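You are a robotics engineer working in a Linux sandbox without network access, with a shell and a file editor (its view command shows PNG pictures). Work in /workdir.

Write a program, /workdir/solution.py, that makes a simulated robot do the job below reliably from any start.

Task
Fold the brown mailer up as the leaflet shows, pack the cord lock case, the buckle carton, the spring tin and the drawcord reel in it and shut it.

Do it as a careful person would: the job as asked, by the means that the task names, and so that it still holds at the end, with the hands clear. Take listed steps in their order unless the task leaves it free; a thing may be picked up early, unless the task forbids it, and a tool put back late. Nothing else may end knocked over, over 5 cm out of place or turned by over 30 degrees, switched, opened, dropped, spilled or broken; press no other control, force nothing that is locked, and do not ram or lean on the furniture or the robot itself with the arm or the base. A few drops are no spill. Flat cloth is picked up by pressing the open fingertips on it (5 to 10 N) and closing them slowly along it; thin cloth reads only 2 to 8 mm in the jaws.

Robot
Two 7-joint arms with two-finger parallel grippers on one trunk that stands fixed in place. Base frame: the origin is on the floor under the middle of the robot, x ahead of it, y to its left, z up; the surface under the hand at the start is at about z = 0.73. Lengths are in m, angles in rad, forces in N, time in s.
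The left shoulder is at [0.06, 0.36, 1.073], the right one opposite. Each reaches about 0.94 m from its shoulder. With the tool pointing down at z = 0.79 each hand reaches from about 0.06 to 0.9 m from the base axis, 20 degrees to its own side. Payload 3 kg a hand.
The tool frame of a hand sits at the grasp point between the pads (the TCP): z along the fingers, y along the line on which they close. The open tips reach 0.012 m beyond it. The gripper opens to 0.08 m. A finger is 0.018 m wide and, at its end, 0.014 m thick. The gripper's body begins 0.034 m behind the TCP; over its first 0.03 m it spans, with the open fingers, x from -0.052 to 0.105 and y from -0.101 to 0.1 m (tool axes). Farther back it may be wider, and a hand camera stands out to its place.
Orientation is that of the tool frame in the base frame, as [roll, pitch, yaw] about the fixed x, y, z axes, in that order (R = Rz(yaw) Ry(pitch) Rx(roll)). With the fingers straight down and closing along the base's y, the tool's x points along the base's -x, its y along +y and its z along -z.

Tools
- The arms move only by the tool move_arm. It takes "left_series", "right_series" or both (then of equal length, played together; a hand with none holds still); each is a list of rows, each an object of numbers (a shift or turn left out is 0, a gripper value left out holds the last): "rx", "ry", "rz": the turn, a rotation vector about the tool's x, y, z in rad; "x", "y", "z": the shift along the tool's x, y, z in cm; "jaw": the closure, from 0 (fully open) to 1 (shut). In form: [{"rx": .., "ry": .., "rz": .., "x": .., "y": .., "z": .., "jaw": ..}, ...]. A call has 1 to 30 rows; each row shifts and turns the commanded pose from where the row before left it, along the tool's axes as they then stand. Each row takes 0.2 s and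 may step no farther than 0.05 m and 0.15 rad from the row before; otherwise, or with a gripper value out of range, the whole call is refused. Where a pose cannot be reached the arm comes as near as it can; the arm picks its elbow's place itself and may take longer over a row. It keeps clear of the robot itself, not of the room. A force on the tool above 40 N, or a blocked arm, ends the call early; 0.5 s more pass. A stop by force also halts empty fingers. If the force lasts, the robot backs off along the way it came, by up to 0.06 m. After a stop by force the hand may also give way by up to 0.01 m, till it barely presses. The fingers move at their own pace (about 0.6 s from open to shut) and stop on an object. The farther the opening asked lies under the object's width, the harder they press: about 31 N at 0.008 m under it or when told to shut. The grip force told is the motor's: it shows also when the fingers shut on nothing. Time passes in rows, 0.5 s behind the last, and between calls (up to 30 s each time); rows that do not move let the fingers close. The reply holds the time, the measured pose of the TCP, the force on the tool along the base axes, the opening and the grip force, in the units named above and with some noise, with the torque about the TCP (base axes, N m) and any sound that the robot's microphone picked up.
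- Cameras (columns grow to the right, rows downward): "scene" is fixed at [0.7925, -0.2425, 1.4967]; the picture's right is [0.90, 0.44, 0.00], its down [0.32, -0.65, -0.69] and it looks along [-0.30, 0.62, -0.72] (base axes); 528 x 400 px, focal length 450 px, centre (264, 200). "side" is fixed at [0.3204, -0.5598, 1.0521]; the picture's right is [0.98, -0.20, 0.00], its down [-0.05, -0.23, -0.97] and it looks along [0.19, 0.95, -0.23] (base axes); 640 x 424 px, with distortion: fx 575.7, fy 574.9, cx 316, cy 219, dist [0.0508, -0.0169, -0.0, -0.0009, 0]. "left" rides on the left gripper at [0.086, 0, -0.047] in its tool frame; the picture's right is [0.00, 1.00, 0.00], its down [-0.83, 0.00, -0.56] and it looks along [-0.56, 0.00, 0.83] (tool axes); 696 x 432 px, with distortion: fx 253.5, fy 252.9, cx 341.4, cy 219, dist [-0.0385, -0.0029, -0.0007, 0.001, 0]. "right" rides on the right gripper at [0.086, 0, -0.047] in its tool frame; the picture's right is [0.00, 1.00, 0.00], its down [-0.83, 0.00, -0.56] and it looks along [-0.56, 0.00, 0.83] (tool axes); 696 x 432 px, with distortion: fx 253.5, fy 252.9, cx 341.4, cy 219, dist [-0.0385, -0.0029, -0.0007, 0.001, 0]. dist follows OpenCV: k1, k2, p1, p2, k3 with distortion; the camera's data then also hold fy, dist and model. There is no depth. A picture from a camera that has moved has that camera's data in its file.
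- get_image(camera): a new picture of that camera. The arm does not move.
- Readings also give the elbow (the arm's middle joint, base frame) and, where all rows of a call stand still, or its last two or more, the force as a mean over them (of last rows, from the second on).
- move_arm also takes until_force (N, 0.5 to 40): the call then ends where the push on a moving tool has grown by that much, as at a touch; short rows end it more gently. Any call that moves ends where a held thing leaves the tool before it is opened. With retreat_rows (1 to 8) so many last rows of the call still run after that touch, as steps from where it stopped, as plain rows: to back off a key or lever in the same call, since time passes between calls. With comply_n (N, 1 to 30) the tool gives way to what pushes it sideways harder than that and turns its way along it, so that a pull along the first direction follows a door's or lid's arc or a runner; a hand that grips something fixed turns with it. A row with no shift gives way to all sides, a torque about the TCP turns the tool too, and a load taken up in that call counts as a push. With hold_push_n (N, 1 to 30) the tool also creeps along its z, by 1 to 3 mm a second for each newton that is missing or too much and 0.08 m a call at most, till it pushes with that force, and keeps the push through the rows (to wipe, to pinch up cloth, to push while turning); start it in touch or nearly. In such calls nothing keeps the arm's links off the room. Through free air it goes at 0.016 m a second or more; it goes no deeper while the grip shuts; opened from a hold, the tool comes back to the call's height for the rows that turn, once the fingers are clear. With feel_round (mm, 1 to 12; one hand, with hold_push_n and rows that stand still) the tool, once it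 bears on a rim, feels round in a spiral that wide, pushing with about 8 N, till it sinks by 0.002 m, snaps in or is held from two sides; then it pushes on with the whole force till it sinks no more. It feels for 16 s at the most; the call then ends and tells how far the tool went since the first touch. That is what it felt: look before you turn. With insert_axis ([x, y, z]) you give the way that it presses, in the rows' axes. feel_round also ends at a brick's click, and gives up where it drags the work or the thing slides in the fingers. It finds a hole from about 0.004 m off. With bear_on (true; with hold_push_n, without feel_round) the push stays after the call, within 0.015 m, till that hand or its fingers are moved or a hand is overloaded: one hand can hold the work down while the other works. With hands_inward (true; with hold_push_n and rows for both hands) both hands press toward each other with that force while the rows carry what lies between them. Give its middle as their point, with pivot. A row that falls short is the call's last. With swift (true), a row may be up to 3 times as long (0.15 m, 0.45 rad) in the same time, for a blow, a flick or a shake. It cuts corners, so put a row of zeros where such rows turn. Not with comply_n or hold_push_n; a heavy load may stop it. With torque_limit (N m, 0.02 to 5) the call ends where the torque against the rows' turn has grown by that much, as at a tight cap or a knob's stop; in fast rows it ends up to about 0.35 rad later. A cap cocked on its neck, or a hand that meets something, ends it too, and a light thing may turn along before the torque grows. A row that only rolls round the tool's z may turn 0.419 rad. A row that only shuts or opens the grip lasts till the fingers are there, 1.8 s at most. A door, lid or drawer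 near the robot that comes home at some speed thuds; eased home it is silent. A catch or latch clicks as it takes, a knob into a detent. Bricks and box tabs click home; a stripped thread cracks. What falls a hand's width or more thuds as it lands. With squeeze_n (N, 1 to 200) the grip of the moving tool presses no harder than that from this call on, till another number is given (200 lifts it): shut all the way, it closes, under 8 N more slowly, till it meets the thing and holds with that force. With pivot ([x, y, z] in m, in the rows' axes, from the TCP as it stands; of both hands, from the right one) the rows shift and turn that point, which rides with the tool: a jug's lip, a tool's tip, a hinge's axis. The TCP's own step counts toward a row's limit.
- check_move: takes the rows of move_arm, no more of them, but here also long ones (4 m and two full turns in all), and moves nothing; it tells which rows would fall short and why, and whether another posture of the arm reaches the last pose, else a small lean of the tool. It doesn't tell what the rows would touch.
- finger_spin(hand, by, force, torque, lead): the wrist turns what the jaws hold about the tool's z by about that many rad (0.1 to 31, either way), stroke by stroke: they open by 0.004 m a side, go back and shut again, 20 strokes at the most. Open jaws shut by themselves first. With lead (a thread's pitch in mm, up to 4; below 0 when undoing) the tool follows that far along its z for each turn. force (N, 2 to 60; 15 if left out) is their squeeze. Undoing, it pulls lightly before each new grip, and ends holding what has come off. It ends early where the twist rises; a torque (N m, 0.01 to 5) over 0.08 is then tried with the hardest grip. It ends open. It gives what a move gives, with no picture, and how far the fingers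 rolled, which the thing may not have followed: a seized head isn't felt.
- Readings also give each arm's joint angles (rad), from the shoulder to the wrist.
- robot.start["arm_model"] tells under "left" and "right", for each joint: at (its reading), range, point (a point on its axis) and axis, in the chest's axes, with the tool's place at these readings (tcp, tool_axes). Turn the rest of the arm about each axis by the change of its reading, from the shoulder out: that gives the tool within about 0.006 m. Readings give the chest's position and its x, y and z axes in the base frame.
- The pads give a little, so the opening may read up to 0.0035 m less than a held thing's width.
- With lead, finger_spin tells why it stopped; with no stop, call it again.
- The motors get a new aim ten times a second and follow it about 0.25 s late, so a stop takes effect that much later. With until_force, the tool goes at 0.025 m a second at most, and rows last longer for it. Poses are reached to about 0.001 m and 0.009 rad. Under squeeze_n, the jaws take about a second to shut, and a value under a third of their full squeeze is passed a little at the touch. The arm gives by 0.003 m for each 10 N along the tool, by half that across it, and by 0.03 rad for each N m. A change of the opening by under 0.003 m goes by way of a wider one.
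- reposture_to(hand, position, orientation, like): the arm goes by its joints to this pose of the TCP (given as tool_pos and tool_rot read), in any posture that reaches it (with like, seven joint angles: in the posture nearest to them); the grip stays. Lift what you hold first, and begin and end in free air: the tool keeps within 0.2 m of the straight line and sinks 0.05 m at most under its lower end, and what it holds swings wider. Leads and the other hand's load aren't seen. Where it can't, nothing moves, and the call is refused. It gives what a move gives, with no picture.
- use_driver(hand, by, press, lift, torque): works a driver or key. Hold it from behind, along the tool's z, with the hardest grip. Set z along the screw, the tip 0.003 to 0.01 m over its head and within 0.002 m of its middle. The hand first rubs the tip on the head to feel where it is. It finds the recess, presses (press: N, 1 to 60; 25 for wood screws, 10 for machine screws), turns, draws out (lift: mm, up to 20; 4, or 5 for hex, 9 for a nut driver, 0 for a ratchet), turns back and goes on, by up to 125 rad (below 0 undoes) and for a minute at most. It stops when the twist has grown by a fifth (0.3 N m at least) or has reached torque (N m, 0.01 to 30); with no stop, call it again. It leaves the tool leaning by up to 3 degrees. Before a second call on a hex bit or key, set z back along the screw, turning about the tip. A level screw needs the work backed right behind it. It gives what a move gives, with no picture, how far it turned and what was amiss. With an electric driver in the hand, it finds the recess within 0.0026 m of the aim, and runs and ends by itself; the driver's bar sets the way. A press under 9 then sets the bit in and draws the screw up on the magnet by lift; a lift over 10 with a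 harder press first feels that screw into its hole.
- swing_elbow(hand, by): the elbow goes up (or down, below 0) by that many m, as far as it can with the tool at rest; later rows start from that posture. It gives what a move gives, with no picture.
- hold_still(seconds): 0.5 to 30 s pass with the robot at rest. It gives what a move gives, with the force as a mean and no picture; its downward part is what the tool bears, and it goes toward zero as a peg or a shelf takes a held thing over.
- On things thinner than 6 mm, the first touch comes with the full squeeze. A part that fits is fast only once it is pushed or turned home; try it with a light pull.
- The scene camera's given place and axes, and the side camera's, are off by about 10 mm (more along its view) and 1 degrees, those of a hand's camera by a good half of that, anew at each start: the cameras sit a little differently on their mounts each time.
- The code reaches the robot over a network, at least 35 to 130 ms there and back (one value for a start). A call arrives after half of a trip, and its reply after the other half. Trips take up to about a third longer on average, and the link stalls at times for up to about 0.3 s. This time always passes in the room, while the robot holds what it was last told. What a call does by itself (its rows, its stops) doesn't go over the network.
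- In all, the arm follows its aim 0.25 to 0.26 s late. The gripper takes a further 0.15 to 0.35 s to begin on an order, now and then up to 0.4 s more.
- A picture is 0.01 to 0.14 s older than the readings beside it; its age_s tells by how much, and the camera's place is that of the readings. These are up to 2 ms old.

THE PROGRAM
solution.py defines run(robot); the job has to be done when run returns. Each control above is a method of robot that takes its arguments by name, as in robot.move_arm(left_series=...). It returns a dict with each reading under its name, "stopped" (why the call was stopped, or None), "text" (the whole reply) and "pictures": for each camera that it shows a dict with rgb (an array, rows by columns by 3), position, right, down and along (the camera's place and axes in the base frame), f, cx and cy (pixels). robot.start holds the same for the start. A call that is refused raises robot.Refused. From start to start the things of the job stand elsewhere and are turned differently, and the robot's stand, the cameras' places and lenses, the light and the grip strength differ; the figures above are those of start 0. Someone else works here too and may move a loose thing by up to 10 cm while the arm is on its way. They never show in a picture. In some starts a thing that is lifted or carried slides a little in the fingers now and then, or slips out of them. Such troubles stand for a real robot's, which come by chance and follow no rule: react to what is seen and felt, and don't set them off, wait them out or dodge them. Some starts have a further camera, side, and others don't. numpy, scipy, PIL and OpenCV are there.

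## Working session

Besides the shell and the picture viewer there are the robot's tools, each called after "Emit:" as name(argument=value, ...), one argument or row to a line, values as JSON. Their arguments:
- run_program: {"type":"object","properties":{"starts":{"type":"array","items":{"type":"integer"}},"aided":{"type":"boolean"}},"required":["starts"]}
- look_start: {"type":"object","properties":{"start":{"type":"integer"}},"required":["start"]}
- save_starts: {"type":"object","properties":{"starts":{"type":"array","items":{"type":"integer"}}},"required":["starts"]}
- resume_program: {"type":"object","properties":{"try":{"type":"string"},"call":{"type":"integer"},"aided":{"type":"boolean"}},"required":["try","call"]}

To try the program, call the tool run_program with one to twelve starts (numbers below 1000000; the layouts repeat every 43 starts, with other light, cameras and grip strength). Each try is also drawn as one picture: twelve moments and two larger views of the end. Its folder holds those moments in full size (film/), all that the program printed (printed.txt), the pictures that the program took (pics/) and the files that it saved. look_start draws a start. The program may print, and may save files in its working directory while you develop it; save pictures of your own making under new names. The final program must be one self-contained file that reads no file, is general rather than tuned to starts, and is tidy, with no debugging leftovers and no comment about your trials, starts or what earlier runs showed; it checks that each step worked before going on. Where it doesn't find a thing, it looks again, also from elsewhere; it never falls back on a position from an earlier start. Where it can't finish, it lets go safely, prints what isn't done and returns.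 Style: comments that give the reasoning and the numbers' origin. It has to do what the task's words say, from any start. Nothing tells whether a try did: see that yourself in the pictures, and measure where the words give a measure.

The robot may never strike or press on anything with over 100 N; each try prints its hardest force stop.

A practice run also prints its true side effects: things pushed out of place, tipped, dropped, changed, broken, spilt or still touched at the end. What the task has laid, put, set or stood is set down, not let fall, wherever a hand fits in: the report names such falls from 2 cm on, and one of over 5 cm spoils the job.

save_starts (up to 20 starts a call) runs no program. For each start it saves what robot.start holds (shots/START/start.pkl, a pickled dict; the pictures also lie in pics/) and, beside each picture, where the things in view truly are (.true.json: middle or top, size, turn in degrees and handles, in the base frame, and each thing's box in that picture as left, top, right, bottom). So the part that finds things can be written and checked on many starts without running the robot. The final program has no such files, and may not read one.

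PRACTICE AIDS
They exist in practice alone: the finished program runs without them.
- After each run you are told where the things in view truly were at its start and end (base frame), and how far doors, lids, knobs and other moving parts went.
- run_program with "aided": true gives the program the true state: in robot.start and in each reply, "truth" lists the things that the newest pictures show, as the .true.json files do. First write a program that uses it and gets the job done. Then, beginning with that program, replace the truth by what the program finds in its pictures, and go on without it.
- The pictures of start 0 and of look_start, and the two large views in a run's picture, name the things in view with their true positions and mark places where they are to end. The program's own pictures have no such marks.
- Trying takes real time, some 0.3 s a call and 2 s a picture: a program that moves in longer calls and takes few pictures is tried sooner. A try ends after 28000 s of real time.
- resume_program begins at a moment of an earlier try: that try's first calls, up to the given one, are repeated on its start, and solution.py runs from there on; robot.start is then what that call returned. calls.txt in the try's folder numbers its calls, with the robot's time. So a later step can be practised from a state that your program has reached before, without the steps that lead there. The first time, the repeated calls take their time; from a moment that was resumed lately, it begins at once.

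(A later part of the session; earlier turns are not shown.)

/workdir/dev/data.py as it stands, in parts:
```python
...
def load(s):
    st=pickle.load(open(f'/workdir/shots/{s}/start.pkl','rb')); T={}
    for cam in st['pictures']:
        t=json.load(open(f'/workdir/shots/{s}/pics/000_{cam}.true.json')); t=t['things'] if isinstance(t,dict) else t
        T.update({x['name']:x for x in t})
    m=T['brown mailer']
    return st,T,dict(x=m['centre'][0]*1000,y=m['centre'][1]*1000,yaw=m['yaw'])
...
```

```bash
cd /workdir/dev; cat p2.py p3.py; cat mk4.sh mock.py data.py v1.py v4.py lay.py
```

```text
def moved(w,*d): return (w[0]+V(*d),*w[1:])
def left(way): return [mirror(-1,w) for w in way]
def hold_front(b,to=None,lo=80):
    h='right'; m=lambda *a,**k:mirror(-1,holder(*a,**k))
    b.approach(h,[m(lo,r=100),m(lo),m(90),m(70,85)],50)
    b.go(h,[m(lo),m(90)],step=15,turn=0.06); b.jaw(h,0,tag='pinch')
    if to: b.setframe(to,-90); b.go(h,[m(90,1)],step=15,tag='slid')
    b.go(h,[m(90,-3.5)]*2,step=2,tag='press')
def ears(b,s,y0):
    h='right' if s>0 else 'left'; m=lambda way:[mirror(s,w) for w in way]
    one=m([moved(back_ear1(-12),45,0,30),moved(back_ear1(-12),30,0,0),back_ear1(-12)]+[back_ear1(e) for e in range(0,81,10)])
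    back=m([back_ear1(e) for e in range(60,19,-20)]+[moved(back_ear1(20),40,-10,10),moved(back_ear1(20),60,-20,60)])
    two=m([moved(back_ear2(28),35,-10,50),moved(back_ear2(28),30,0,0)]+[back_ear2(e) for e in range(28,149,10)])
    ret=m([back_ear2(e) for e in range(138,57,-20)]+[moved(back_ear2(58),20,0,0),moved(back_ear2(58),20,-10,48)])
    fr=m([moved(front_ear(-15,y0-6),0,0,48),front_ear(-15,y0-6)]+[front_ear(e,y0) for e in range(0,146,12)])
    out=m([front_ear(e,y0) for e in range(120,59,-20)]+[moved(front_ear(60,y0),30,0,60)])
    b.approach(h,one+back+two+ret+fr+out,44)
    b.go(h,one[:3]); b.go(h,one[3:],step=10,tag='be1'); b.go(h,back+two[:2])
    b.go(h,two[2:],step=10,tag='be2'); b.go(h,ret+fr[:2])
    b.go(h,fr[2:],step=10,tag='fe'); b.go(h,out,tag='fe free')
LIFTS=np.array([85,80,73,65,55,45,35,25,15,7,0,-3.5])
def ramp(hz,y):
    return [moved(flap_ramp(a,22,np.interp(a,[0,25],[30,35]),y),3,0,z) for a,z in zip(np.degrees(np.arcsin((hz[0]-hz)/122)),hz)]
@stage
def left_side(b):
    b.high=300; b.trueframe(); hold_front(b,(490,YC)); b.trueframe(); ears(b,-1,-55.5)
    rp=left(ramp(np.maximum(0,LIFTS-27.5*np.minimum(.36,LIFTS/111)),-28)); ins=[moved(rp[0],-28,0,40),moved(rp[0],-28,0,0),rp[0]]
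    up=left([flap_ramp(a,22,35) for a in range(44,57,6)]+[flap_peg(95+98*cos(a),1.5+98*sin(a),35,0,-28) for a in range(64,95,6)])
    b.go('right',left([holder(90,3),holder(76,20),holder(68,85)]),step=20,turn=0.1,tag='lift')
    b.approach('left',ins+rp+up,0); b.go('left',ins[1:],step=15,tag='under')
    b.both({'right':left([holder(np.interp(l,[0,40],[78,68]),l) for l in LIFTS]),'left':rp},step=12,tag='lower')
    b.go('left',up,step=12,tag='up'); b.wait(2); b.go('left',up[::-2]+[moved(up[0],-30,0,0)],step=30,tag='free')
@stage
def take_lid(b):
    b.high=300; b.trueframe()
    b.approach('left',[lid_grip(73,70),lid_grip(73),lid_grip(92),lid_grip(70,dz=85)],60)
    b.go('right',left([holder(90,-3.5)]),turn=0.07)
    b.go('left',[lid_grip(73),lid_grip(82)],step=15); b.jaw('left',0,tag='lid'); b.go('left',[lid_grip(82,dz=-4)]*2,step=2,tag='press')
    b.go('right',left([holder(90),holder(76)]),turn=0.07); b.jaw('right',50); b.go('right',left([holder(76,r=110)]),tag='let go'); b.show('left')
@stage
def right_ears(b):
    b.high=300; ears(b,1,-63); b.show('left')
@stage
def right_flap(b):
    b.high=300; h,g='right','left'
    rp=ramp(np.maximum(0,LIFTS-70*np.minimum(.1,LIFTS/111)),-15); ins=[moved(rp[0],28,0,40),moved(rp[0],28,0,0),rp[0]]
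    up=[flap_ramp(a,22,35) for a in range(44,61,8)]
    turn=[flap_peg(*a) for a in((135,91,35,30,-25),(128,93,35,60,-25),(120,94,32,90,-28),(107,95,26,110,-30),(95,96,18,125,-34))]
    b.go(g,[lid_grip(82,dz=2),lid_grip(75,dz=25),lid_grip(70,dz=85)],step=20,turn=0.1,tag='lift')
    b.approach(h,ins+rp+up+turn+OVER+ENGAGE+CLOSE,0); b.go(h,ins[1:],step=15,tag='under')
    b.both({g:[lid_grip(np.interp(l,[0,40],[78,70]),dz=l) for l in LIFTS],h:rp},step=12,tag='lower')
    b.go(h,up+turn,step=10,tag='turn')
MU=12
CATCH=[outer_at(*a) for a in((120,-78,76,56,55,20,4),(110,-90,68,66,70,23,MU),(100,-92,58,66,70,23,MU),(92,-90,49,66,70,23,MU),(92,-74,49,66,70,23,MU),(92,-57,49,66,70,23,MU))]
FOLD=[outer_at(*a) for a in((93,-56.5,48,64,60,18,MU),(94,-56,47,60,50,11,MU),(95,-55,43,56,43,4,8))]
SQUARE=[outer_at(*a) for a in((97,-55,42,54,25),(98,-52,42,52,10),(98,-40,40,50,0),(97,-22,35,50,0))]
OVER=ENGAGE=CLOSE=[]
def sideways(lam=75): return lean(X,lam)@down(-X)
RAISE=[flap_ramp(a,22,np.interp(a,[25,45],[25,35])) for a in range(25,61,7)]
TURN=[flap_peg(*a) for a in((135,91,35,30,-25),(128,93,35,60,-20),(120,94,32,90,-12),(107,95,26,90,-12),(95,96,18,90,-12))]
ROLL=[roll_pose(*a) for a in((90,98,50),(72,88,50),(60,76,50),(50,63,55),(48,50,55),(47,44,50),(47,35,50),(52,33,45),(57,28,40),(62,24,35),(67,22,30),(72,22,24),(78,22,18))]
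def seat(b,h,y):
    m=lambda way:[mirror(1 if h=='right' else -1,moved(w,0,y+12,0)) for w in way]
    k=h[0]; rp=lambda z,w,x=90:(V(x,-12,z+12.2),down(-Y),w)
    b.go(h,m(ROLL[7:]),step=4,tag='shut')
    for w in (9,7,4):
        b.go(h,m([rp(20,14,88)])*2,tag='14')
        b.go(h,m([rp(20,0)])*3,step=3,tag='squeeze')
        if b.width(h)>16: raise Trouble('jam')
        b.go(h,m([rp(20,w)])*3,tag=f'light {w}')
        b.go(h,m([rp(12,w)]),step=3,tag='palm 12'); b.go(h,m([rp(9,w)])*2,step=3,tag='palm 9')
        b.go(h,m([rp(9,14)])*3,tag='open')
        b.go(h,m([roll_pose(70,9,30)]*2+[roll_pose(70,25,30)]),tag='eased')
        if min(b.ang(k+'I'),b.ang(k+'P'))>80: break
    else: raise Trouble('not locked')
    b.pic(h); b.shift(h,V(0,0,60),tag='off')
@stage
def right_roll(b):
    h,g='right','left'; b.setframe((489,128),-90); b.high=240
    b.go(h,CATCH[:2],step=12); b.go(g,[lid_grip(92,dz=-6,L=-1)],step=8,tag='lid up'); b.go(h,CATCH[2:4],step=8,tag='before')
    b.go(h,CATCH[4:],step=8,tag='caught'); b.show(g)
    b.go(h,FOLD[:1],step=5,turn=0.08,tag='fold'); b.go(h,FOLD[1:],step=5,turn=0.08,tag='fold')
    b.go(h,SQUARE,step=6,turn=0.1,tag='square'); seat(b,h,-22)
@stage
def left_roll(b):
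    b.high=300; h='left'
    hold_front(b,lo=90); b.go(h,[lid_grip(90)]); b.jaw(h,60); b.go(h,[lid_grip(90,70)],tag='let go'); b.trueframe()
    ins=[moved(RAISE[0],25,0,40),moved(RAISE[0],25,0,0)]
    b.approach(h,left(ins+RAISE+TURN+ROLL),0)
    b.go(h,left(ins[1:]+RAISE+TURN),step=12,tag='turn'); b.go(h,left(ROLL[:4]),step=8,tag='over'); b.go(h,left(ROLL[4:7]),step=5,tag='in'); seat(b,h,-12)
    b.go('right',left([holder(90)])); b.jaw('right',40); b.go('right',left([holder(90,r=130)])); b.park('right')
def at(x,y,z,w=None): return V(x,y,z+12.2),down(-Y),w
PLACES={'spring tin':((33,-4),[(33,-38,14),(33,-32,14),(47,-3,14)]),'cord lock case':((-22,-6),[(-22,-41,20),(-22,-3,20)]),
        'buckle carton':((23,-23),[(-26,-23,0),(-1,-23,0)]),'drawcord reel':((-33,-23),[])}
@stage
def pack(b):
    h='left'; b.high=255
    b.trueframe(); p,R=b.cpose(h); b.go(h,[(V(p[0],-25,p[2]+20),R)])
    for name,((x,y),push) in PLACES.items():
        b.rise(h); b.pic('scene'); b.trueframe(); t=b.truth().get(name)
        if t is None: b.pic(h); t=b.truth().get(name)
        if t is None: b.say('not seen',name); continue
        c=b.Q.T@(np.array(t['centre'])*1000-b.O); size=max(t['size'][:2])*1000
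        yaws=[t['yaw']+90,t['yaw']-90] if size>50 else [180,135,-135,90]
        picks=[(V(c[0],c[1],12+12.2),b.Q.T@down(V(cos(a),sin(a),0))) for a in yaws]
        into=[at(x,-22,243),at(x,-22,75),at(x,y,66),at(x,y,30),at(x,y,22),at(x,y,18)]
        w=min(picks,key=lambda w:b.plan(h,[w,b.over(w)]+into)[1])
        b.approach(h,[raised(w,30),w,b.over(w)]+into,80); b.go(h,[w],step=15); b.jaw(h,0,tag='got')
        b.go(h,[b.over(w)]+into,turn=0.145,tag='set'); b.jaw(h,size+6)
        way=[at(x,y,32)]
        if push: way+=[at(*push[0][:2],32,push[0][2])]*3+[at(*p[:2],18,p[2]) for p in push]
        b.go(h,way,step=12,tag='pushed'); p,R=b.cpose(h); b.go(h,[(p+V(0,-3,15),R),(V(p[0],-22,90),R)])
        b.trueframe(); t=b.truth().get(name)
        if t: b.say(name,b.Q.T@(np.array(t['centre'])*1000-b.O),t['yaw'])
    b.pic(h); b.trueframe()
    for name in PLACES:
        t=b.truth().get(name)
        if t: b.say(name,b.Q.T@(np.array(t['centre'])*1000-b.O),t['yaw'])
def ledge(z=0,w=50,x=91):
    """both fingers laid on the right wall's top"""
    return at_tip(V(x,-17,61+z),sideways(79),(-9,0,12.2),w)
def tuck_grip(T,out=0,dz=0,w=None):
    L=-0.12*T; Q=rot(X,T+L); R=lean(X,55)@down(-X)
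    return V(0,55.5,59.5+dz)+rot(X,L)@V(0,0,107.6)+Q@(V(62,0,35)-out*R[:,2]),Q@R,w
def wing_push(W,z=120):
    w=np.interp(W,[30,70,90,135],[10,40,40,28]); r=np.interp(W,[60,90,135],[40,27,32])
    c=V(82,55.5,z)+r*V(cos(W),-sin(W),0)+1.5*V(sin(W),cos(W),0)
    return at_tip(c,sideways(),(9,-w/2-np.interp(W,[70,90],[13.5,0]),12.2),w)
def hold_ledge(b,h):
    m=lambda w:mirror(1 if h=='right' else -1,w)
    b.go(h,[m(ledge(12)),m(ledge(0))],step=25); b.go(h,[m(ledge(-6))]*2,step=3,tag='ledge')
def wing(b,h):
    m=lambda way:[mirror(1 if h=='right' else -1,w) for w in way]
    b.go(h,m([moved(wing_push(-12),0,22,0)])); b.go(h,m([wing_push(W) for W in range(0,51,10)]),step=8,tag='wing 50'); b.go(h,m([wing_push(W) for W in range(60,91,10)]),step=8,tag='wing 90')
    b.go(h,m([wing_push(W) for W in range(99,136,9)]),step=6,tag='wing 135')
    p,R,_=wing_push(135); p=V(p[0]-3,53,p[2])
    b.go(h,m([(V(p[0],51,p[2]),R,18),(p,R,10)]),tag='wing 160'); b.go(h,m([(V(p[0],54,p[2]),R,3)]*3),tag='wing shut')
    b.go(h,m([(V(p[0],45,p[2]),R,50)]*3+[(V(p[0]+70,45,p[2]),R,50)]),tag='wing free')
@stage
def tuck(b):
    b.high=260; b.trueframe(); b.park('left')
    b.approach('right',[moved(ledge(),50,0,40),ledge(),moved(wing_push(-12),40,22,0),wing_push(0),wing_push(135)],50); hold_ledge(b,'right')
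    b.high=300; h='left'; m=lambda *a,**k:mirror(-1,tuck_grip(*a,**k))
    b.approach(h,[m(0,50)]+[m(T) for T in range(0,101,10)]+[m(50,60)]+left([moved(wing_push(-12),60,-60,60),wing_push(0),wing_push(135),ledge()]),50)
    b.go(h,[m(0)],step=20); b.jaw(h,0,tag='tuck')
    b.go(h,[m(T) for T in range(10,101,9)]+[m(100)]*5,tag='tuck 100'); b.go(h,[m(T) for T in range(95,49,-9)])
    b.jaw(h,24); b.go(h,[m(50,60)],tag='tuck free')
@stage
def wings(b):
    h='left'
    b.go(h,left([moved(wing_push(-12),60,-60,60),moved(wing_push(-12),40,22,0)])); wing(b,h)
    b.go(h,left([moved(ledge(),50,0,30)])); hold_ledge(b,h)
    b.go('right',[ledge(10),moved(ledge(),60,0,30),moved(wing_push(-12),40,22,0)]); wing(b,'right')
def on_lid(psi,u=90):
    c=V(68,55.5-u*cos(psi)+1.5*sin(psi),59.5+u*sin(psi)+1.5*cos(psi)); return at_tip(c,sideways(),(-9,-13.5,12.2),0)
def roof(psi,T,lam=10,s=30):
    K=V(0,55.5-107.6*cos(psi),59.5+107.6*sin(psi)); a=psi-T
    F=K+s*V(0,-cos(a),sin(a))+1.5*V(0,sin(a),cos(a)); n=V(0,sin(psi),cos(psi)); d=V(0,cos(lam),sin(lam))
    w=min(80,(1.5-(F-V(0,55.5,59.5))@n)/(d@n)); return at_tip(F+V(20,0,0),lean(-Y,lam)@down(X),(0,w/2,12.2),w)
@stage
def shut(b):
    h,g='right','left'
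    b.go(h,[moved(on_lid(98),60,0,0),on_lid(98)])
    b.go(h,[on_lid(a) for a in range(90,29,-5)],step=10,tag='lid 30')
    b.go(h,[on_lid(a) for a in range(40,71,10)]+[moved(on_lid(70),40,0,30)],tag='lid free')
    b.high=260; way=[roof(*a) for a in((56,46,5),(48,48,5),(42,56,5),(38,70,5),(35,85,6),(33,98,7),(31,110,8),(28,110,11),(24,109,14),(20,106,16),(17,103,16))]
    b.approach(h,[raised(way[0],30)]+way,way[0][2]); b.go(h,way[:4],step=6,tag='roof'); b.go(h,way[4:7],step=5,tag='roof'); b.go(h,way[7:],step=4,tag='entered'); b.pic(h)
    p,R,w=way[-1]; c=p+R@V(0,-w/2,12.2); b.say(c,w)
    press=lambda y,z,w:at_tip(V(20,y,z),R,(0,-w/2,12.2),w)
    b.go(h,[press(c[1],c[2],w+d) for d in(4,8,12,16,20,20)],tag='opened')
    b.go(h,[press(c[1]-4,z,w+20) for z in(70,62,58,56,56)],step=4,tag='shut'); b.wait(2); b.show(h)
    b.shift(h,V(0,0,60),tag='off'); b.shift(g,V(0,0,15),V(-50,0,40),tag='off'); b.pic('side'); b.wait(5); b.pic('scene')
#!/bin/bash
# mk4.sh FROM TO files...
cd /workdir/dev; F=$1; T=$2; shift; shift; cat lib4.py "$@" | sed "s/^FROM=0/FROM=$F/; s/^TO=99/TO=$T/" > ../solution.py
python3 -m py_compile ../solution.py
"""kinematics-only stand-in for the robot: mock.py start [x y yaw]"""
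import sys,pickle,json,glob,time,numpy as np
from scipy.spatial.transform import Rotation as Rot
g={}; exec(open('/workdir/solution.py').read(),g)
class Mock:
    class Refused(Exception): pass
    def __init__(s,n,pose=None):
        s.st=pickle.load(open(f'/workdir/shots/{n}/start.pkl','rb')); T={}
        for f in glob.glob(f'/workdir/shots/{n}/pics/*.true.json'):
            t=json.load(open(f)); t=t['things'] if isinstance(t,dict) else t
            for x in t: T[x['name']]=x
        if pose: T['brown mailer'].update(centre=[pose[0],pose[1],.731],yaw=pose[2])
        T['brown mailer front wall']=dict(name='brown mailer front wall',now=90)
        s.T=T; s.arm={h:g['Arm'](s.st['arm_model'][h],s.st['chest position'],s.st['chest axes']) for h in('left','right')}
        s.q={h:np.array([s.st[h+'_joint angles']]) for h in s.arm}; s.w={h:.08 for h in s.arm}; s.t=0; s.cmd={h:[x[0] for x in s.arm[h].fk(s.q[h])[:2]] for h in s.arm}
        s.start=dict(s.st,**s.reply()); s.ming=(1e9,0); s.n=0; s.log=[]
    def reply(s):
        r=dict(stopped=None,text='',clock=s.t,truth=list(s.T.values()))
        for h,a in s.arm.items():
            p,R,_,_=a.fk(s.q[h]); r.update({h+'_tool_pos':p[0]/1000,h+'_tool_rot':Rot.from_matrix(R[0]).as_euler('xyz'),h+'_ft_force':[0,0,0],h+'_ft_torque':[0,0,0],h+'_width':s.w[h],h+'_finger_force':0,h+'_joint angles':s.q[h][0]})
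        return r
    def check(s):
        d=g['gap'](s.arm['left'].balls(s.q['left']),s.arm['right'].balls(s.q['right']))[0]; s.ming=min(s.ming,(d,s.n)); s.log.append((s.n,d,s.q['left'][0],s.q['right'][0],dict(s.w)))
    def move_arm(s,left_series=None,right_series=None,**kw):
        s.n+=1; S={h:x for h,x in(('left',left_series),('right',right_series)) if x}
        for i in range(max(map(len,S.values()))):
            for h,x in S.items():
                row=x[i]; p,R=s.cmd[h]; d=np.array([row.get(c,0) for c in'xyz'])*10; rv=[row.get('r'+c,0) for c in'xyz']
                assert np.linalg.norm(d)<=50 and np.linalg.norm(rv)<=.15
                s.cmd[h]=p+R@d,R@Rot.from_rotvec(rv).as_matrix(); s.q[h],_=s.arm[h].solve(s.q[h],*s.cmd[h],10)
                if 'jaw' in row: s.w[h]=.08*(1-row['jaw'])
            s.t+=.2; s.check()
        s.t+=.6; return s.reply()
    def reposture_to(s,hand,position,orientation,like):
        s.n+=1; s.cmd[hand]=np.array(position)*1000,Rot.from_euler('xyz',orientation).as_matrix(); q0=s.q[hand]; q1,_=s.arm[hand].solve(np.array([like]),*s.cmd[hand],10)
        for u in np.linspace(0,1,12): s.q[hand]=q0+(q1-q0)*u; s.check()
        s.t+=3; return s.reply()
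    def hold_still(s,seconds): s.n+=1; s.t+=seconds; return s.reply()
    def get_image(s,camera): s.n+=1; return dict(s.reply(),pictures={camera:s.st['pictures'].get(camera)})
if __name__=='__main__':
    m=Mock(int(sys.argv[1]),[float(x) for x in sys.argv[2:]]); t=time.time(); g['run'](m); print('least gap',m.ming,'cpu',time.time()-t)
import pickle,json,numpy as np
def load(s):
    st=pickle.load(open(f'/workdir/shots/{s}/start.pkl','rb')); T={}
    for cam in st['pictures']:
        t=json.load(open(f'/workdir/shots/{s}/pics/000_{cam}.true.json')); t=t['things'] if isinstance(t,dict) else t
        T.update({x['name']:x for x in t})
    m=T['brown mailer']
    return st,T,dict(x=m['centre'][0]*1000,y=m['centre'][1]*1000,yaw=m['yaw'])
def saved(png):
    from PIL import Image
    c=json.load(open(png[:-4]+'.json')); c={k:np.array(v) if isinstance(v,list) else v for k,v in c.items()}; c['rgb']=np.array(Image.open(png).convert('RGB')); return c
import sys,time; sys.path.insert(0,'/workdir/dev')
from data import *
exec(open('/workdir/src/a_geo.py').read()+open('/workdir/src/b_see.py').read()+open('/workdir/src/c_find.py').read())
np.set_printoptions(precision=1,suppress=True,linewidth=200)
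def fingers(st,h):
    p=np.array(st[h+'_tool_pos'])*1000; R=Rotation.from_euler('xyz',st[h+'_tool_rot']).as_matrix(); w=st[h+'_width']*500
    return [(p+R@vec(0,s*(w+y),z),r) for s in(-1,1) for y,z,r in((7,3,19),(10,-14,21),(14,-30,24))]
def shots_of(st):
    M={h:np.zeros(6) for h in('left','right')}
    return [Shot(st['pictures'][h],M[h],fingers(st,h)) for h in M],M
if __name__=='__main__':
    xs,ys=np.arange(-230,230,.33),np.arange(-125,285,.33); acc=np.zeros((len(ys),len(xs),2)); n=np.zeros((len(ys),len(xs))); out={}
    for s in range(43):
        st,T,m=load(s); shots,M=shots_of(st); t=time.time()
        a=find_blank(shots); t1=time.time()
        b,q=fine_fit(shots,a,dict(x=50,y=50,yaw=20),list(M.values()))
        b,q=fine_fit(shots,b,dict(x=50,y=50,yaw=20),list(M.values()))
        e=lambda a:vec(a['x']-m['x'],a['y']-m['y'],wrap(a['yaw']-m['yaw']))
        print(s,e(a),e(b),round(q,2),M['left'],M['right'],round(t1-t,1),round(time.time()-t1,1)); out[s]=(b,M)
        R,t=placed(b)['base']; G=np.stack(np.broadcast_arrays(xs,ys[:,None],2.),2)@R.T+t
        for sh in shots:
            uv=sh.pixels(G); w=(sample(sh.known,uv)>.99)/np.linalg.norm(G-sh.place,axis=2)**4
            acc[...,0]+=w*sample(sh.brown,uv); acc[...,1]+=w*(sample(sh.light-blur(sh.light,6),uv)); n+=w
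    np.save('/tmp/avg.npy',acc/n[...,None]); pickle.dump(out,open('/tmp/fits.pkl','wb'))
from v1 import *
fits=pickle.load(open('/tmp/fits.pkl','rb')); rooms={}
for s in range(43):
    st,T,m=load(s); shots=[Shot(st['pictures'][h],fits[s][1][h],fingers(st,h)) for h in('left','right')]; t=time.time()
    b=fits[s][0] if s!=40 else m
    r=survey(shots,b); o=f"{s:2d} e{r['edge']:.0f} l+{r['leaflet']-r['edge']:.0f} w{r['wall']:.0f} r{r['ring']-r['wall']:.0f}"; rooms[s]=r
    if 'liner ring' in T: o+=f" ({r['ring']-50-T['liner ring']['centre'][1]*1000:4.0f} {T['liner ring']['centre'][0]*1000-r['edge']:.0f})"
    sh=shots[0]; cov=np.float32(cv2.dilate(sh.silhouette(in_room(CORNERS,b),1),np.ones((7,7))))
    for n in ITEMS:
        f=find_item(n,sh,(r['edge']+20,r['leaflet']-20,r['ring']+30,r['wall']-25),cov)
        if f is None or n not in T: o+=' | None                '; continue
        c=np.array(T[n]['centre'])*1000; o+=f" | {f['x']-c[0]-b['x']+m['x']:4.0f} {f['y']-c[1]-b['y']+m['y']:4.0f} {0 if is_round(n) else wrap(2*(f['yaw']-T[n]['yaw']))/2:3.0f} {f['score']:.2f}"
    print(o,round(time.time()-t,1))
pickle.dump(rooms,open('/tmp/rooms.pkl','wb'))
import json,glob,numpy as np,pickle
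for s in range(43):
    T={}
    for f in glob.glob(f'shots/{s}/pics/*.true.json'):
        t=json.load(open(f)); t=t['things'] if isinstance(t,dict) else t
        for x in t: T[x['name']]=x
    m=T.get('brown mailer')
    o=f"{s:2d} M({m['centre'][0]:.2f},{m['centre'][1]:.2f}) {m['yaw']:5.0f} "
    for n,k in (('cord lock case','C'),('buckle carton','B'),('spring tin','S'),('drawcord reel','D')):
        x=T.get(n); o+=f" {k}({x['centre'][0]:.2f},{x['centre'][1]:.2f})" if x else f' {k}(  ?  )'
    print(o)
```

```bash
cd /workdir; python3 dev/lay.py; python3 - <<'E'
import pickle
r=pickle.load(open('/tmp/rooms.pkl','rb'))
print({k:(round(v['edge']),round(v['leaflet']),round(v['wall'])) for k,v in r.items()})
E
cat runs/042_start0/printed.txt | cut -c1-220 | tail -30
```

```text
 0 M(0.45,0.13)   -64  C(0.45,0.43) B(0.60,0.41) S(0.74,0.55) D(0.36,0.53)
 1 M(0.41,0.12)   -76  C(0.71,0.52) B(0.65,0.33) S(0.52,0.34) D(0.43,0.52)
 2 M(0.51,0.03)  -126  C(0.66,0.27) B(0.69,0.41) S(0.70,0.49) D(0.48,0.32)
 3 M(0.57,0.22)   127  C(0.57,0.44) B(0.43,0.49) S(0.71,0.41) D(0.67,0.57)
 4 M(0.50,0.12)  -157  C(0.67,0.33) B(0.43,0.28) S(0.73,0.41) D(0.59,0.37)
 5 M(0.42,0.11)   -68  C(0.62,0.38) B(0.57,0.49) S(0.39,0.37) D(0.53,0.36)
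 6 M(0.45,0.23)  -178  C(0.60,0.42) B(0.49,0.55) S(0.41,0.43) D(0.32,0.47)
 7 M(0.45,0.14)  -129  C(0.52,0.56) B(0.38,0.38) S(0.37,0.57) D(0.48,0.47)
 8 M(0.42,0.18)  -114  C(0.70,0.32) B(0.60,0.39) S(0.56,0.49) D(0.64,0.51)
 9 M(0.50,0.14)   -46  C(0.69,0.45) B(0.58,0.53) S(0.53,0.44) D(0.45,0.44)
10 M(0.39,0.12)   -79  C(0.58,0.46) B(0.49,0.36) S(0.63,0.31) D(0.43,0.46)
11 M(0.59,0.10)   160  C(0.59,0.34) B(0.47,0.39) S(0.76,0.38) D(0.44,0.28)
12 M(0.37,0.16)   -92  C(0.71,0.54) B(0.38,0.54) S(0.48,0.48) D(0.62,0.36)
13 M(0.48,0.07)   -59  C(0.65,0.37) B(0.77,0.37) S(0.51,0.35) D(0.46,0.42)
14 M(0.45,0.04)  -105  C(0.59,0.37) B(0.60,0.24) S(0.69,0.25) D(0.46,0.47)
15 M(0.56,0.17)    37  C(0.47,0.50) B(0.61,0.51) S(0.60,0.43) D(0.83,0.43)
16 M(0.46,0.11)   151  C(0.51,0.41) B(0.69,0.28) S(0.52,0.32) D(0.60,0.36)
17 M(0.53,0.08)   -78  C(0.43,0.37) B(0.79,0.43) S(0.58,0.37) D(0.64,0.31)
18 M(0.33,0.07)   -91  C(0.64,0.24) B(0.49,0.30) S(0.60,0.52) D(0.39,0.36)
19 M(0.56,0.14)  -144  C(0.47,0.30) B(0.48,0.43) S(0.51,0.57) D(0.78,0.52)
20 M(0.46,0.17)  -118  C(0.43,0.44) B(0.59,0.53) S(0.34,0.36) D(0.51,0.45)
21 M(0.50,0.20)  -149  C(0.69,0.49) B(0.59,0.51) S(0.56,0.43) D(0.38,0.47)
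22 M(0.48,0.08)  -106  C(0.63,0.32) B(0.76,0.28) S(0.46,0.35) D(0.64,0.40)
23 M(0.49,0.13)   -97  C(0.79,0.45) B(0.54,0.47) S(0.62,0.31) D(0.69,0.42)
24 M(0.43,0.02)  -117  C(0.61,0.20) B(0.64,0.39) S(0.52,0.33) D(0.55,0.40)
25 M(0.58,0.19)  -145  C(0.60,0.43) B(0.49,0.44) S(0.67,0.53) D(0.42,0.45)
26 M(0.43,0.15)   -72  C(0.45,0.43) B(0.72,0.43) S(0.61,0.42) D(0.69,0.35)
27 M(0.46,0.13)  -147  C(0.58,0.41) B(0.70,0.43) S(0.44,0.53) D(0.46,0.34)
28 M(0.50,0.13)   -98  C(0.81,0.36) B(0.70,0.34) S(0.66,0.42) D(0.61,0.29)
29 M(0.57,0.08)  -153  C(0.70,0.36) B(0.58,0.42) S(0.50,0.29) D(0.41,0.26)
30 M(0.46,0.08)   -53  C(0.48,0.47) B(0.68,0.45) S(0.46,0.33) D(0.59,0.46)
31 M(0.48,0.17)  -109  C(0.57,0.46) B(0.44,0.40) S(0.84,0.49) D(0.68,0.46)
32 M(0.49,0.03)   -87  C(0.50,0.36) B(0.63,0.46) S(0.72,0.37) D(0.64,0.33)
33 M(0.57,0.13)   -99  C(0.45,0.46) B(0.74,0.52) S(0.60,0.58) D(0.56,0.42)
34 M(0.55,0.15)   -81  C(0.71,0.41) B(0.83,0.50) S(0.46,0.41) D(0.63,0.50)
35 M(0.53,0.05)  -159  C(0.50,0.23) B(0.57,0.25) S(0.68,0.38) D(0.66,0.48)
36 M(0.59,0.10)  -178  C(0.74,0.36) B(0.55,0.34) S(0.67,0.28) D(0.65,0.43)
37 M(0.55,0.13)   -69  C(0.60,0.53) B(0.70,0.50) S(0.60,0.40) D(0.47,0.51)
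38 M(0.54,0.15)   162  C(0.53,0.42) B(0.52,0.51) S(0.64,0.42) D(0.63,0.30)
39 M(0.43,0.14)   -32  C(0.36,0.39) B(0.52,0.58) S(0.61,0.48) D(0.49,0.46)
40 M(0.44,0.08)   142  C(0.63,0.28) B(0.45,0.33) S(0.66,0.40) D(0.73,0.39)
41 M(0.46,0.12)   144  C(0.53,0.40) B(0.67,0.38) S(0.63,0.51) D(0.37,0.34)
42 M(0.49,0.06)  -160  C(0.63,0.28) B(0.33,0.33) S(0.34,0.25) D(0.58,0.50)
{0: (304, 968, 628), 1: (306, 758, 576), 2: (374, 632, 532), 3: (300, 784, 684), 4: (346, 790, 526), 5: (320, 712, 624), 6: (258, 736, 626), 7: (280, 728, 624), 8: (304, 770, 574), 9: (296, 778, 576), 10: (248, 726, 530), 11: (352, 848, 534), 12: (272, 700, 640), 13: (350, 850, 526), 14: (310, 766, 532), 15: (394, 1036, 576), 16: (280, 736, 524), 17: (358, 826, 526), 18: (250, 710, 524), 19: (350, 1010, 630), 20: (248, 740, 628), 21: (306, 1024, 580), 22: (342, 786, 534), 23: (400, 600, 580), 24: (288, 726, 528), 25: (348, 828, 622), 26: (296, 756, 526), 27: (256, 666, 580), 28: (352, 824, 532), 29: (354, 814, 522), 30: (246, 700, 576), 31: (350, 844, 582), 32: (352, 1010, 528), 33: (356, 872, 628), 34: (392, 884, 586), 35: (298, 956, 530), 36: (352, 844, 516), 37: (356, 852, 634), 38: (348, 842, 578), 39: (272, 704, 624), 40: (308, 784, 526), 41: (242, 726, 576), 42: (260, 750, 526)}
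[3] wing 50 l [-126   54  117] e [-2.6  1.8  2.5] F [-4.2  0.1  1. ] T [-2 -2 -9] w 24.9 | lbe=90 lW=37 lO=90 lP=89 rbe=90 rfe=90 rI=94 rW=-7 rO=90 rP=86 M(-1,-2,3) y-89 t1
[4] wing 90 l [-98  51 115] e [-0.4  2.2  0.6] F [-1.8  1.  -0.6] T [-1 -1 -6] w 39.6 | lbe=90 lW=88 lP=89 L=3 rbe=90 rfe=90 rI=94 rW=-7 rO=90 rP=86 M(-1,-3,3) y-89 t1
[5] wing 135 l [-74  46 116] e [0.1 0.4 1.2] F [-1.  -0.9  0.1] T [ 1  1 -3] w 28.0 | lbe=90 lW=134 lP=89 L=-3 rbe=90 rfe=90 rI=93 rW=-7 rO=90 rP=86 M(-1,-2,2) y-89 t1
[6] wing 160 l [-72  54 115] e [-0.5  1.2  0.7] F [-0.8 -0.3  2.2] T [-3 -4 -4] w 10.0 | lbe=90 lW=164 lP=89 L=-1 rbe=90 rfe=90 rI=93 rW=-7 rO=90 rP=86 M(-1,-2,1) y-89 t0
[7] wing shut l [-72  55 116] e [-0.1  1.1  1.2] F [-2.8 -0.6  0.1] T [-8  5 -7] w 5.8 | lbe=90 lW=172 lP=89 L=1 rbe=90 rfe=90 rI=93 rW=-7 rO=90 rP=86 M(-1,-2,2) y-89 t0
[8] wing free l [-137   47  115] e [4.3 2.4 0.9] F [ 0.4  0.2 -0.5] T [2 1 6] w 50.0 | lbe=90 lW=95 lO=90 lP=89 rbe=90 rfe=90 rI=93 rW=-7 rO=90 rP=86 M(-1,-2,1) y-89 t0
[11] ledge l [-100  -14   72] e [1.1 2.5 5.6] F [ 0.2 -1.4 12.1] T [-12 -10  -3] w 50.1 | lbe=90 lfe=90 lI=90 lO=90 lP=89 rbe=90 rfe=90 rI=93 rO=90 rP=86 M(-1,-2,1) y-89 t0
[14] wing 50 r [125  50 115] e [ 2.2 -2.   0.6] F [ 2.8  0.2 -0.4] T [-1  3  8] w 25.5 | lbe=90 lfe=90 lI=90 lW=95 lO=90 lP=89 rbe=90 rW=38 rO=90 rP=86 M(-0,-3,3) y-90 t1
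[15] wing 90 r [ 99  47 115] e [ 1.7 -1.9  0.3] F [1.6 0.9 0.2] T [-2  2  3] w 40.1 | lbe=90 lfe=90 lI=90 lW=95 lO=90 lP=90 rbe=90 rW=83 rO=90 rP=86 M(-0,-3,3) y-90 t1
[16] wing 135 r [ 76  44 114] e [ 1.9 -1.8 -0.2] F [ 1.5 -1.2 -0.9] T [4 2 3] w 28.2 | lbe=90 lfe=90 lI=90 lW=95 lO=90 lP=90 L=-1 rbe=90 rW=131 rP=86 M(-0,-3,3) y-90 t1
[17] wing 160 r [ 73  51 115] e [ 1.3 -2.1  0.2] F [ 1.4 -1.4  0.1] T [0 4 2] w 10.4 | lbe=90 lfe=90 lI=90 lW=95 lO=90 lP=90 L=-2 rbe=90 rW=162 rP=86 M(-0,-3,2) y-90 t0
[18] wing shut r [ 73  52 115] e [ 1.5 -2.3  0.3] F [ 1.5  0.2 -0.3] T [-5  3 12] w 5.7 | lbe=90 lfe=90 lI=90 lW=95 lO=90 lP=90 L=-1 rbe=90 rW=172 rP=86 M(-1,-3,2) y-90 t0
[19] wing free r [142  42 116] e [ 0.9 -2.8  1. ] F [-0.3  0.8 -0.2] T [ 0 -2  0] w 49.7 | lbe=90 lfe=90 lI=90 lW=95 lO=90 lP=90 rbe=90 rW=94 rO=90 rP=86 M(-0,-4,1) y-91 t0
[19] === stage 13 shut t=472 real 44
[21] lid 30 r [ 78 -10 118] e [ 0.2 -2.   0.5] F [-1.6 -0.7  1.9] T [-1  5 -2] w 0.0 | lbe=90 lfe=90 lI=90 lW=95 lO=90 lP=90 L=57 rI=93 rW=94 rP=86 M(-0,-4,1) y-91 t0
[22] lid free r [116  37 187] e [-1.1 -2.8  0.9] F [ 0.3 -0.1 -0.1] T [ 2 -1  0] w 0.0 | B=91 F=90 lbe=90 lfe=90 lI=90 lW=95 lO=90 lP=90 L=27 rW=94 M(-0,-4,1) y-91 t0
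[22] plan right cost 0.7 gap 70 [ 0.8  0.3  0.1  1.9 -0.   1.  -0.7]
[26] roof r [ 19 -35 126] e [-0.6 -0.   1.1] F [-1.6 -2.1  3.3] T [-4  2 -3] w 43.8 | F=90 lbe=89 lfe=90 lI=90 lW=95 lO=90 lP=90 L=56 rW=94 T=69 M(-0,-4,1) y-91 t0
[27] roof r [ 20 -23 104] e [ 0.  -1.3  2.5] F [-0.1 -4.9  4.7] T [ 6  4 -2] w 48.3 | lbe=89 lfe=90 lI=90 lW=95 lO=90 lP=90 L=63 rW=94 rP=86 T=103 M(-0,-4,1) y-91 t0
[28] entered r [ 20 -28  82] e [-0.4 -1.   0.8] F [-1.2 -3.2  4.3] T [-5  2 -5] w 57.9 | F=89 lbe=89 lfe=90 lI=90 lW=95 lO=90 lP=90 L=78 rW=94 T=97 M(-0,-4,1) y-91 t0
[29] [20.   3.8 76.9] 57.04425597077455
[30] opened r [ 20 -33  82] e [0.4 3.3 3.9] F [1.8 5.8 6.6] T [ 13   1 -11] w 77.6 | F=84 lfe=89 lI=90 lW=95 lO=90 lP=90 L=73 rW=94 rP=86 T=90 M(-0,-5,1) y-91 t0
[31] STOP stopped in row 6 (right hand): the force on the tool passed its limit at 45 N (the reading
[31] stop l [-101  -13   72] e [0. 0. 0.] F [-0.3 -0.1  0.3] T [-3  0 -3] w 49.8 | F=84 lfe=89 lI=90 lW=95 lO=90 lP=90 L=74 rW=94 rP=86 T=91 M(-0,-5,1) y-91 t0
[31] stop r [ 20 -34  81] e [0. 0. 0.] F [-1.9 -0.8  3.6] T [-14   2  -5] w 78.4 | F=84 lfe=89 lI=90 lW=95 lO=90 lP=90 L=74 rW=94 rP=86 T=91 M(-0,-5,1) y-91 t0
[33] shut r [ 19 -40  59] e [-0.5  0.3  2.1] F [ 1.6 -1.   5. ] T [19 -2 -9] w 75.7 | F=84 lfe=89 lI=90 lW=95 lO=90 lP=90 L=97 rfe=89 rW=94 T=82 M(-0,-5,1) y-91 t0
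[34]  r [ 19 -40  59] e [-0.6  0.3  2.1] F [ 1.4 -1.   5.6] T [ 18   0 -10] w 75.7 | F=84 lfe=89 lI=90 lW=95 lO=90 lP=90 L=97 rfe=89 rW=94 T=82 M(-0,-5,1) y-91 t0
[35] off r [ 20 -41 117] e [-0.3 -0.2 -0.1] F [ 0.6  0.2 -0.5] T [3 1 3] w 75.7 | F=84 lfe=89 lI=90 lW=95 lO=90 lP=90 L=96 rW=94 rP=86 T=82 M(-0,-5,1) y-91 t0
[36] off l [-150  -18  120] e [ 0.8 -0.9 -1.5] F [ 0.1 -0.3 -0.3] T [ 2 -2 -1] w 50.0 | F=84 lfe=89 lI=90 lO=90 lP=90 L=96 rfe=89 rW=94 rP=86 T=82 M(-0,-5,1) y-91 t0
[39] === end t=512 real 100 F=84 lfe=89 lI=90 lO=90 lP=90 L=96 rfe=89 rW=94 rP=86 T=82 M(-0,-5,1) y-91 t0
```

View /workdir/start0/pics/000_scene.png

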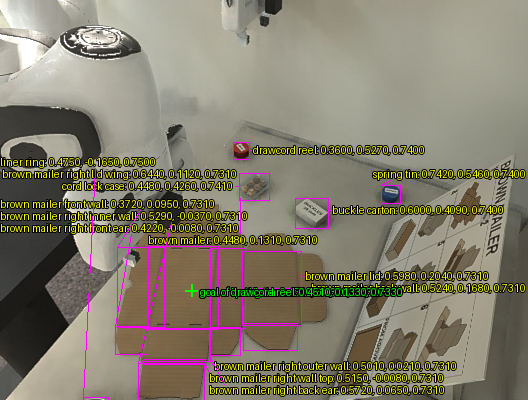

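View /workdir/start0/pics/000_right.png

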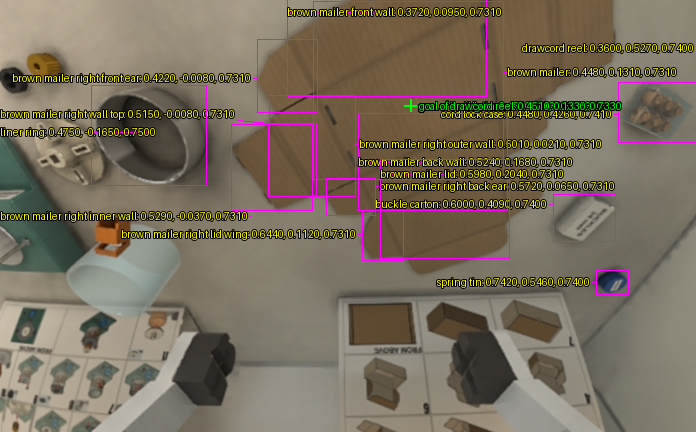

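View /workdir/start0/pics/000_left.png

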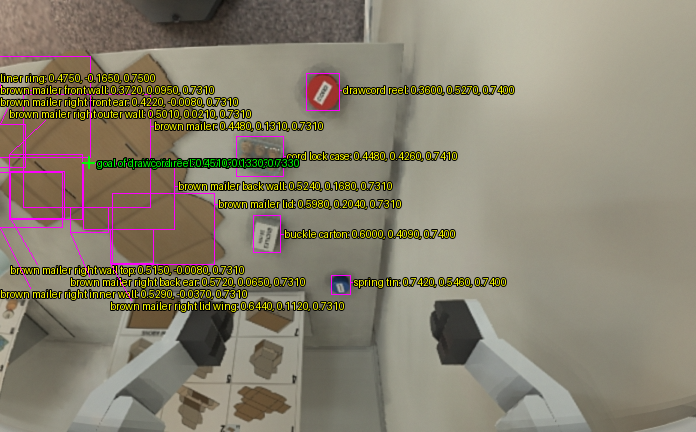

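```bash
cd /workdir/dev; python3 - <<'E'
from data import *
r=pickle.load(open('/tmp/rooms.pkl','rb'))
names=set()
for s in range(43):
    st,T,m=load(s); names|={n for n in T if not n.startswith('brown')}
    g=T.get('liner ring'); w=round((r[s]['wall']+22)/50)*50
    print(s,np.round(np.array(st['left_tool_pos'])*1000),np.round(np.array(st['right_tool_pos'])*1000),w,None if g is None else (round(g['centre'][0]*1000),round(g['centre'][1]*1000-w)),np.round(st['chest position'],3), 'side' in st['pictures'])
print(names)
E
grep -h -E "\] (in|wriggle|105|hold) " ../runs/0[23]*/printed.txt | cut -c1-150 | head -30
```

```text
0 [ 393.  545. 1062.] [ 482.   52. 1001.] 650 (475, -815) [-0.    -0.     1.073] True
1 [ 376.  414. 1070.] [ 512.   63. 1013.] 600 None [0.    0.    1.073] True
2 [ 549.  431. 1040.] [483. -46. 987.] 550 None [-0.    -0.     1.073] True
3 [ 347.  396. 1033.] [ 408.   48. 1058.] 700 (475, -815) [ 0.    -0.     1.073] True
4 [ 370.  428. 1038.] [ 408.   45. 1069.] 550 None [0.    0.    1.073] True
5 [435. 512. 981.] [569.  30. 977.] 650 (425, -815) [-0.    -0.     1.073] True
6 [ 315.  463. 1073.] [509.  94. 993.] 650 None [0.    0.    1.073] True
7 [ 422.  435. 1022.] [ 408.   46. 1071.] 650 None [ 0.    -0.     1.073] True
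8 [ 306.  469. 1025.] [ 407.   52. 1067.] 600 None [-0.    -0.     1.073] True
9 [ 385.  480. 1072.] [ 478.   84. 1064.] 600 None [-0.    -0.     1.073] True
10 [ 284.  393. 1072.] [ 569.   32. 1046.] 550 None [ 0.    -0.     1.073] True
11 [ 390.  409. 1072.] [ 629.  -10. 1048.] 550 None [ 0.    -0.     1.073] True
12 [ 377.  442. 1007.] [ 483.   50. 1004.] 650 None [-0.    -0.     1.073] True
13 [ 365.  424. 1072.] [547. -39. 970.] 550 (525, -815) [ 0.    -0.     1.073] True
14 [ 391.  401. 1021.] [ 483.  -43. 1020.] 550 None [0.    0.    1.073] True
15 [ 321.  465. 1072.] [ 606.   41. 1050.] 600 None [0.    0.    1.073] True
16 [396. 376. 980.] [481.  64. 994.] 550 None [-0.    -0.     1.073] True
17 [ 356.  431. 1047.] [ 484.   32. 1038.] 550 None [-0.     0.     1.073] True
18 [ 276.  399. 1072.] [ 479.   77. 1053.] 550 None [ 0.    -0.     1.073] True
19 [ 391.  546. 1026.] [ 612.   35. 1013.] 650 None [ 0.    -0.     1.073] True
20 [ 358.  430. 1048.] [484.  39. 995.] 650 (425, -815) [0.    0.    1.073] True
21 [417. 485. 985.] [483.  47. 988.] 600 None [-0.     0.     1.073] True
22 [404. 412. 972.] [483.  41. 965.] 550 None [-0.    -0.     1.073] True
23 [ 366.  467. 1062.] [ 406.   58. 1068.] 600 None [-0.    -0.     1.073] True
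24 [ 405.  386. 1007.] [ 567.   14. 1004.] 550 None [ 0.    -0.     1.073] True
25 [ 321.  458. 1072.] [ 481.   62. 1002.] 650 (525, -815) [ 0.    -0.     1.073] True
26 [ 326.  433. 1060.] [481.  64. 964.] 550 None [ 0.    -0.     1.073] True
27 [ 357.  431. 1072.] [608.  14. 969.] 600 None [0.    0.    1.073] True
28 [ 369.  421. 1071.] [612. -31. 965.] 550 (525, -815) [0.    0.    1.073] True
29 [463. 402. 994.] [ 483.  -48. 1009.] 550 (525, -815) [0.    0.    1.073] True
30 [ 368.  450. 1072.] [478.  80. 978.] 600 None [-0.    -0.     1.073] True
31 [ 348.  438. 1073.] [ 620.   26. 1041.] 600 None [ 0.    -0.     1.073] True
32 [ 386.  405. 1071.] [559. -14. 976.] 550 None [0.    0.    1.073] True
33 [420. 527. 981.] [ 409.   37. 1048.] 650 (525, -815) [-0.     0.     1.073] True
34 [ 362.  427. 1057.] [528.  83. 965.] 600 None [0.    0.    1.073] True
35 [ 372.  418. 1024.] [ 533.   -9. 1009.] 550 None [ 0.    -0.     1.073] True
36 [ 368.  422. 1019.] [484.  31. 992.] 550 None [0.    0.    1.073] True
37 [425. 470. 967.] [482.  52. 997.] 650 None [0.    0.    1.073] True
38 [ 372.  473. 1072.] [ 485.   10. 1051.] 600 (525, -815) [0.    0.    1.073] True
39 [ 388.  483. 1030.] [ 481.   67. 1008.] 650 None [0.    0.    1.073] True
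40 [ 393.  399. 1059.] [ 604.   11. 1062.] 550 None [0.    0.    1.073] True
41 [ 317.  462. 1072.] [ 478.   83. 1071.] 600 None [-0.    -0.     1.073] True
42 [ 342.  443. 1072.] [612. -28. 973.] 550 None [ 0.    -0.     1.073] True
{'buckle carton', 'cord lock case', 'drawcord reel', 'mailer leaflet', 'liner ring', 'spring tin'}
[4] hold l [-54.8  -0.4  17.4] e [ 0.2 -0.4  7.4] F [ 0.1 -0.9 20.7] T [-4  8  1] w 60.0 g 0 |  M(-0,-1,1) y-64 t0
[4] hold l [-24.1  44.6  17.8] e [ 0.9 -0.4  8.8] F [ 0.  -4.7 24.8] T [-12  10   1] w 79.8 g 0 |  M(0,0,1) y-64 t0
[8] in r [  35.  -123.5   13. ] e [-0.  -3.8  0.4] F [ 1.  -8.9  3. ] T [-8  3  9] w 0.0 g 22 |  M(0,0,1) y-64 t0
[25] hold l [-25.1  76.2  18.2] e [-0.1  1.2  9.2] F [-1.5  1.3  3.9] T [ 0 -3 -3] w 79.8 g 0 |  M(0,3,1) y-63 t0
[5] hold l [-26.2  69.4  17.5] e [-1.2 -0.6  7.5] F [-4.2 -3.3 20. ] T [-9  7 -1] w 79.8 g 0 |  M(0,0,1) y-64 t0
[8] in r [  34.9 -123.9   12.8] e [-0.1 -3.2  0.2] F [ 0.4 -4.8  2.3] T [-1  2  7] w 0.0 g 22 |  M(0,0,1) y-64 t0
[10] wriggle r [  37.3 -120.4   16.4] e [ 2.3 -4.3 -1.8] F [  3.2 -10.7  -1.8] T [ -7  -3 -12] w 0.0 g 22 | F=10 M(1,4,2) y-63 t0
[42] hold r [63.6 71.7 18. ] e [3.6 1.7 6. ] F [ 1.2 -6.2 17.8] T [-7 -3  1] w 79.5 g 0 | F=67 M(0,0,2) y-63 t0
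[44] hold off r [262.   70.6 162.3] e [2.  0.6 0.3] F [-0.   0.1  0. ] T [-4  0  0] w 79.9 g 0 | F=118 rfe=-1 M(1,9,1) y-68 t0
[14] hold l [-26  69  18] e [-0.8 -0.6  7.7] F [-2.8 -3.5 22.1] T [-13   4  -2] w 79.8 |  M(0,0,1) y-64 t0
[16] in r [  35 -124   13] e [ 0.1 -3.3  0. ] F [ 0.4 -4.9  1.4] T [-5  3  4] w 0.0 |  M(0,0,1) y-64 t0
[18] wriggle r [  36 -121   16] e [ 1.5 -5.2 -1.8] F [  2.9 -10.5  -1.7] T [-7  0 -8] w 0.0 | F=11 M(0,3,2) y-63 t0
[19] 105 r [ 35 -61  54] e [ 0.4 -2.7  0.3] F [-0.2 -4.3  0.2] T [-4  3  3] w 0.0 | F=98 M(0,3,1) y-63 t0
[37] hold r [240  20 151] e [ 54.6  20.1 142.8] F [ 0.3  0.2 -0.7] T [-2 -1  0] w 80.0 | F=74 M(0,0,2) y-90 t0
[40] in l [-27 -36 130] e [ -82.4 -319.6  122.9] F [-0.3  0.5  0.4] T [-3  1  3] w 29.8 | F=74 M(0,0,2) y-90 t0
[6] hold l [-25  70  18] e [0.2 0.3 7.8] F [ 2.2 -0.2 23.1] T [-16   9   4] w 79.7 |  M(-1,0,1) y-64 t0
[8] in r [  35 -124   13] e [-0.4 -3.1  0.3] F [-2.8 -6.   1.4] T [-4  5 10] w 0.0 |  M(-1,0,1) y-64 t0
[10] wriggle r [  37 -121   16] e [ 2.1 -5.3 -2.3] F [  1.7 -11.1  -1.8] T [-7  0 -8] w 0.0 | F=11 M(-0,2,2) y-63 t0
[11] 105 r [ 37 -60  54] e [ 1.5 -1.8 -0. ] F [-0.9 -3.4  1.3] T [-2  3  5] w 0.0 | F=99 M(0,3,1) y-63 t0
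[6] hold l [-25  70  18] e [-0.4 -0.1  7.6] F [-0.3 -3.1 25.9] T [ 5 13 -9] w 79.9 |  M(0,0,1) y-79 t0
[8] in r [  34 -124   13] e [-0.6 -3.1  0.4] F [ 1.8 -5.3  0.4] T [-4  1  8] w 0.0 |  M(0,0,1) y-79 t0
[10] wriggle r [  36 -121   18] e [ 0.9 -5.  -0.5] F [ 2.1 -9.9 -1.5] T [-10  -5 -11] w 0.0 | F=12 M(1,3,2) y-78 t0
[11] 105 r [ 35 -60  55] e [ 0.2 -1.9  1.2] F [ 0.2 -4.3  1.4] T [3 1 5] w 0.0 | F=98 M(1,3,1) y-78 t0
[10] hold l [-25  69  18] e [ 0.3 -0.5  7.9] F [-1.2 -3.4 23.2] T [-20  10  -3] w 79.8 |  M(0,0,1) y-64 t0
[12] in r [  34 -123   13] e [-0.6 -2.6  0.1] F [ 0.7 -7.1  4.4] T [-7  4  5] w 0.0 |  M(0,0,1) y-64 t0
[6] hold l [-24  70  18] e [0.8 0.3 5.6] F [ 0.9 -3.6 16.5] T [-11   9   1] w 48.0 |  M(0,0,1) y-64 t0
[8] in r [  34 -124   13] e [-0.5 -2.9  0.7] F [-0.6 -6.6  3.5] T [-4  5  9] w 0.0 |  M(-1,0,1) y-64 t0
[10] wriggle r [  37 -121   17] e [ 2.5 -4.6 -1.5] F [ 3.3 -9.9 -0.4] T [-7  0 -8] w 0.0 | B=1 F=6 M(-0,4,2) y-62 t1
[14] hold l [-24  70  18] e [0.5 0.  6.2] F [-2.1 -2.4 15.5] T [-4  3 -1] w 48.2 |  M(0,0,1) y-63 t0
[16] in r [  35 -124   13] e [ 0.1 -3.1  0. ] F [ 1.5 -7.8  5.2] T [-13  -7   0] w 0.0 |  M(0,0,1) y-63 t0
```

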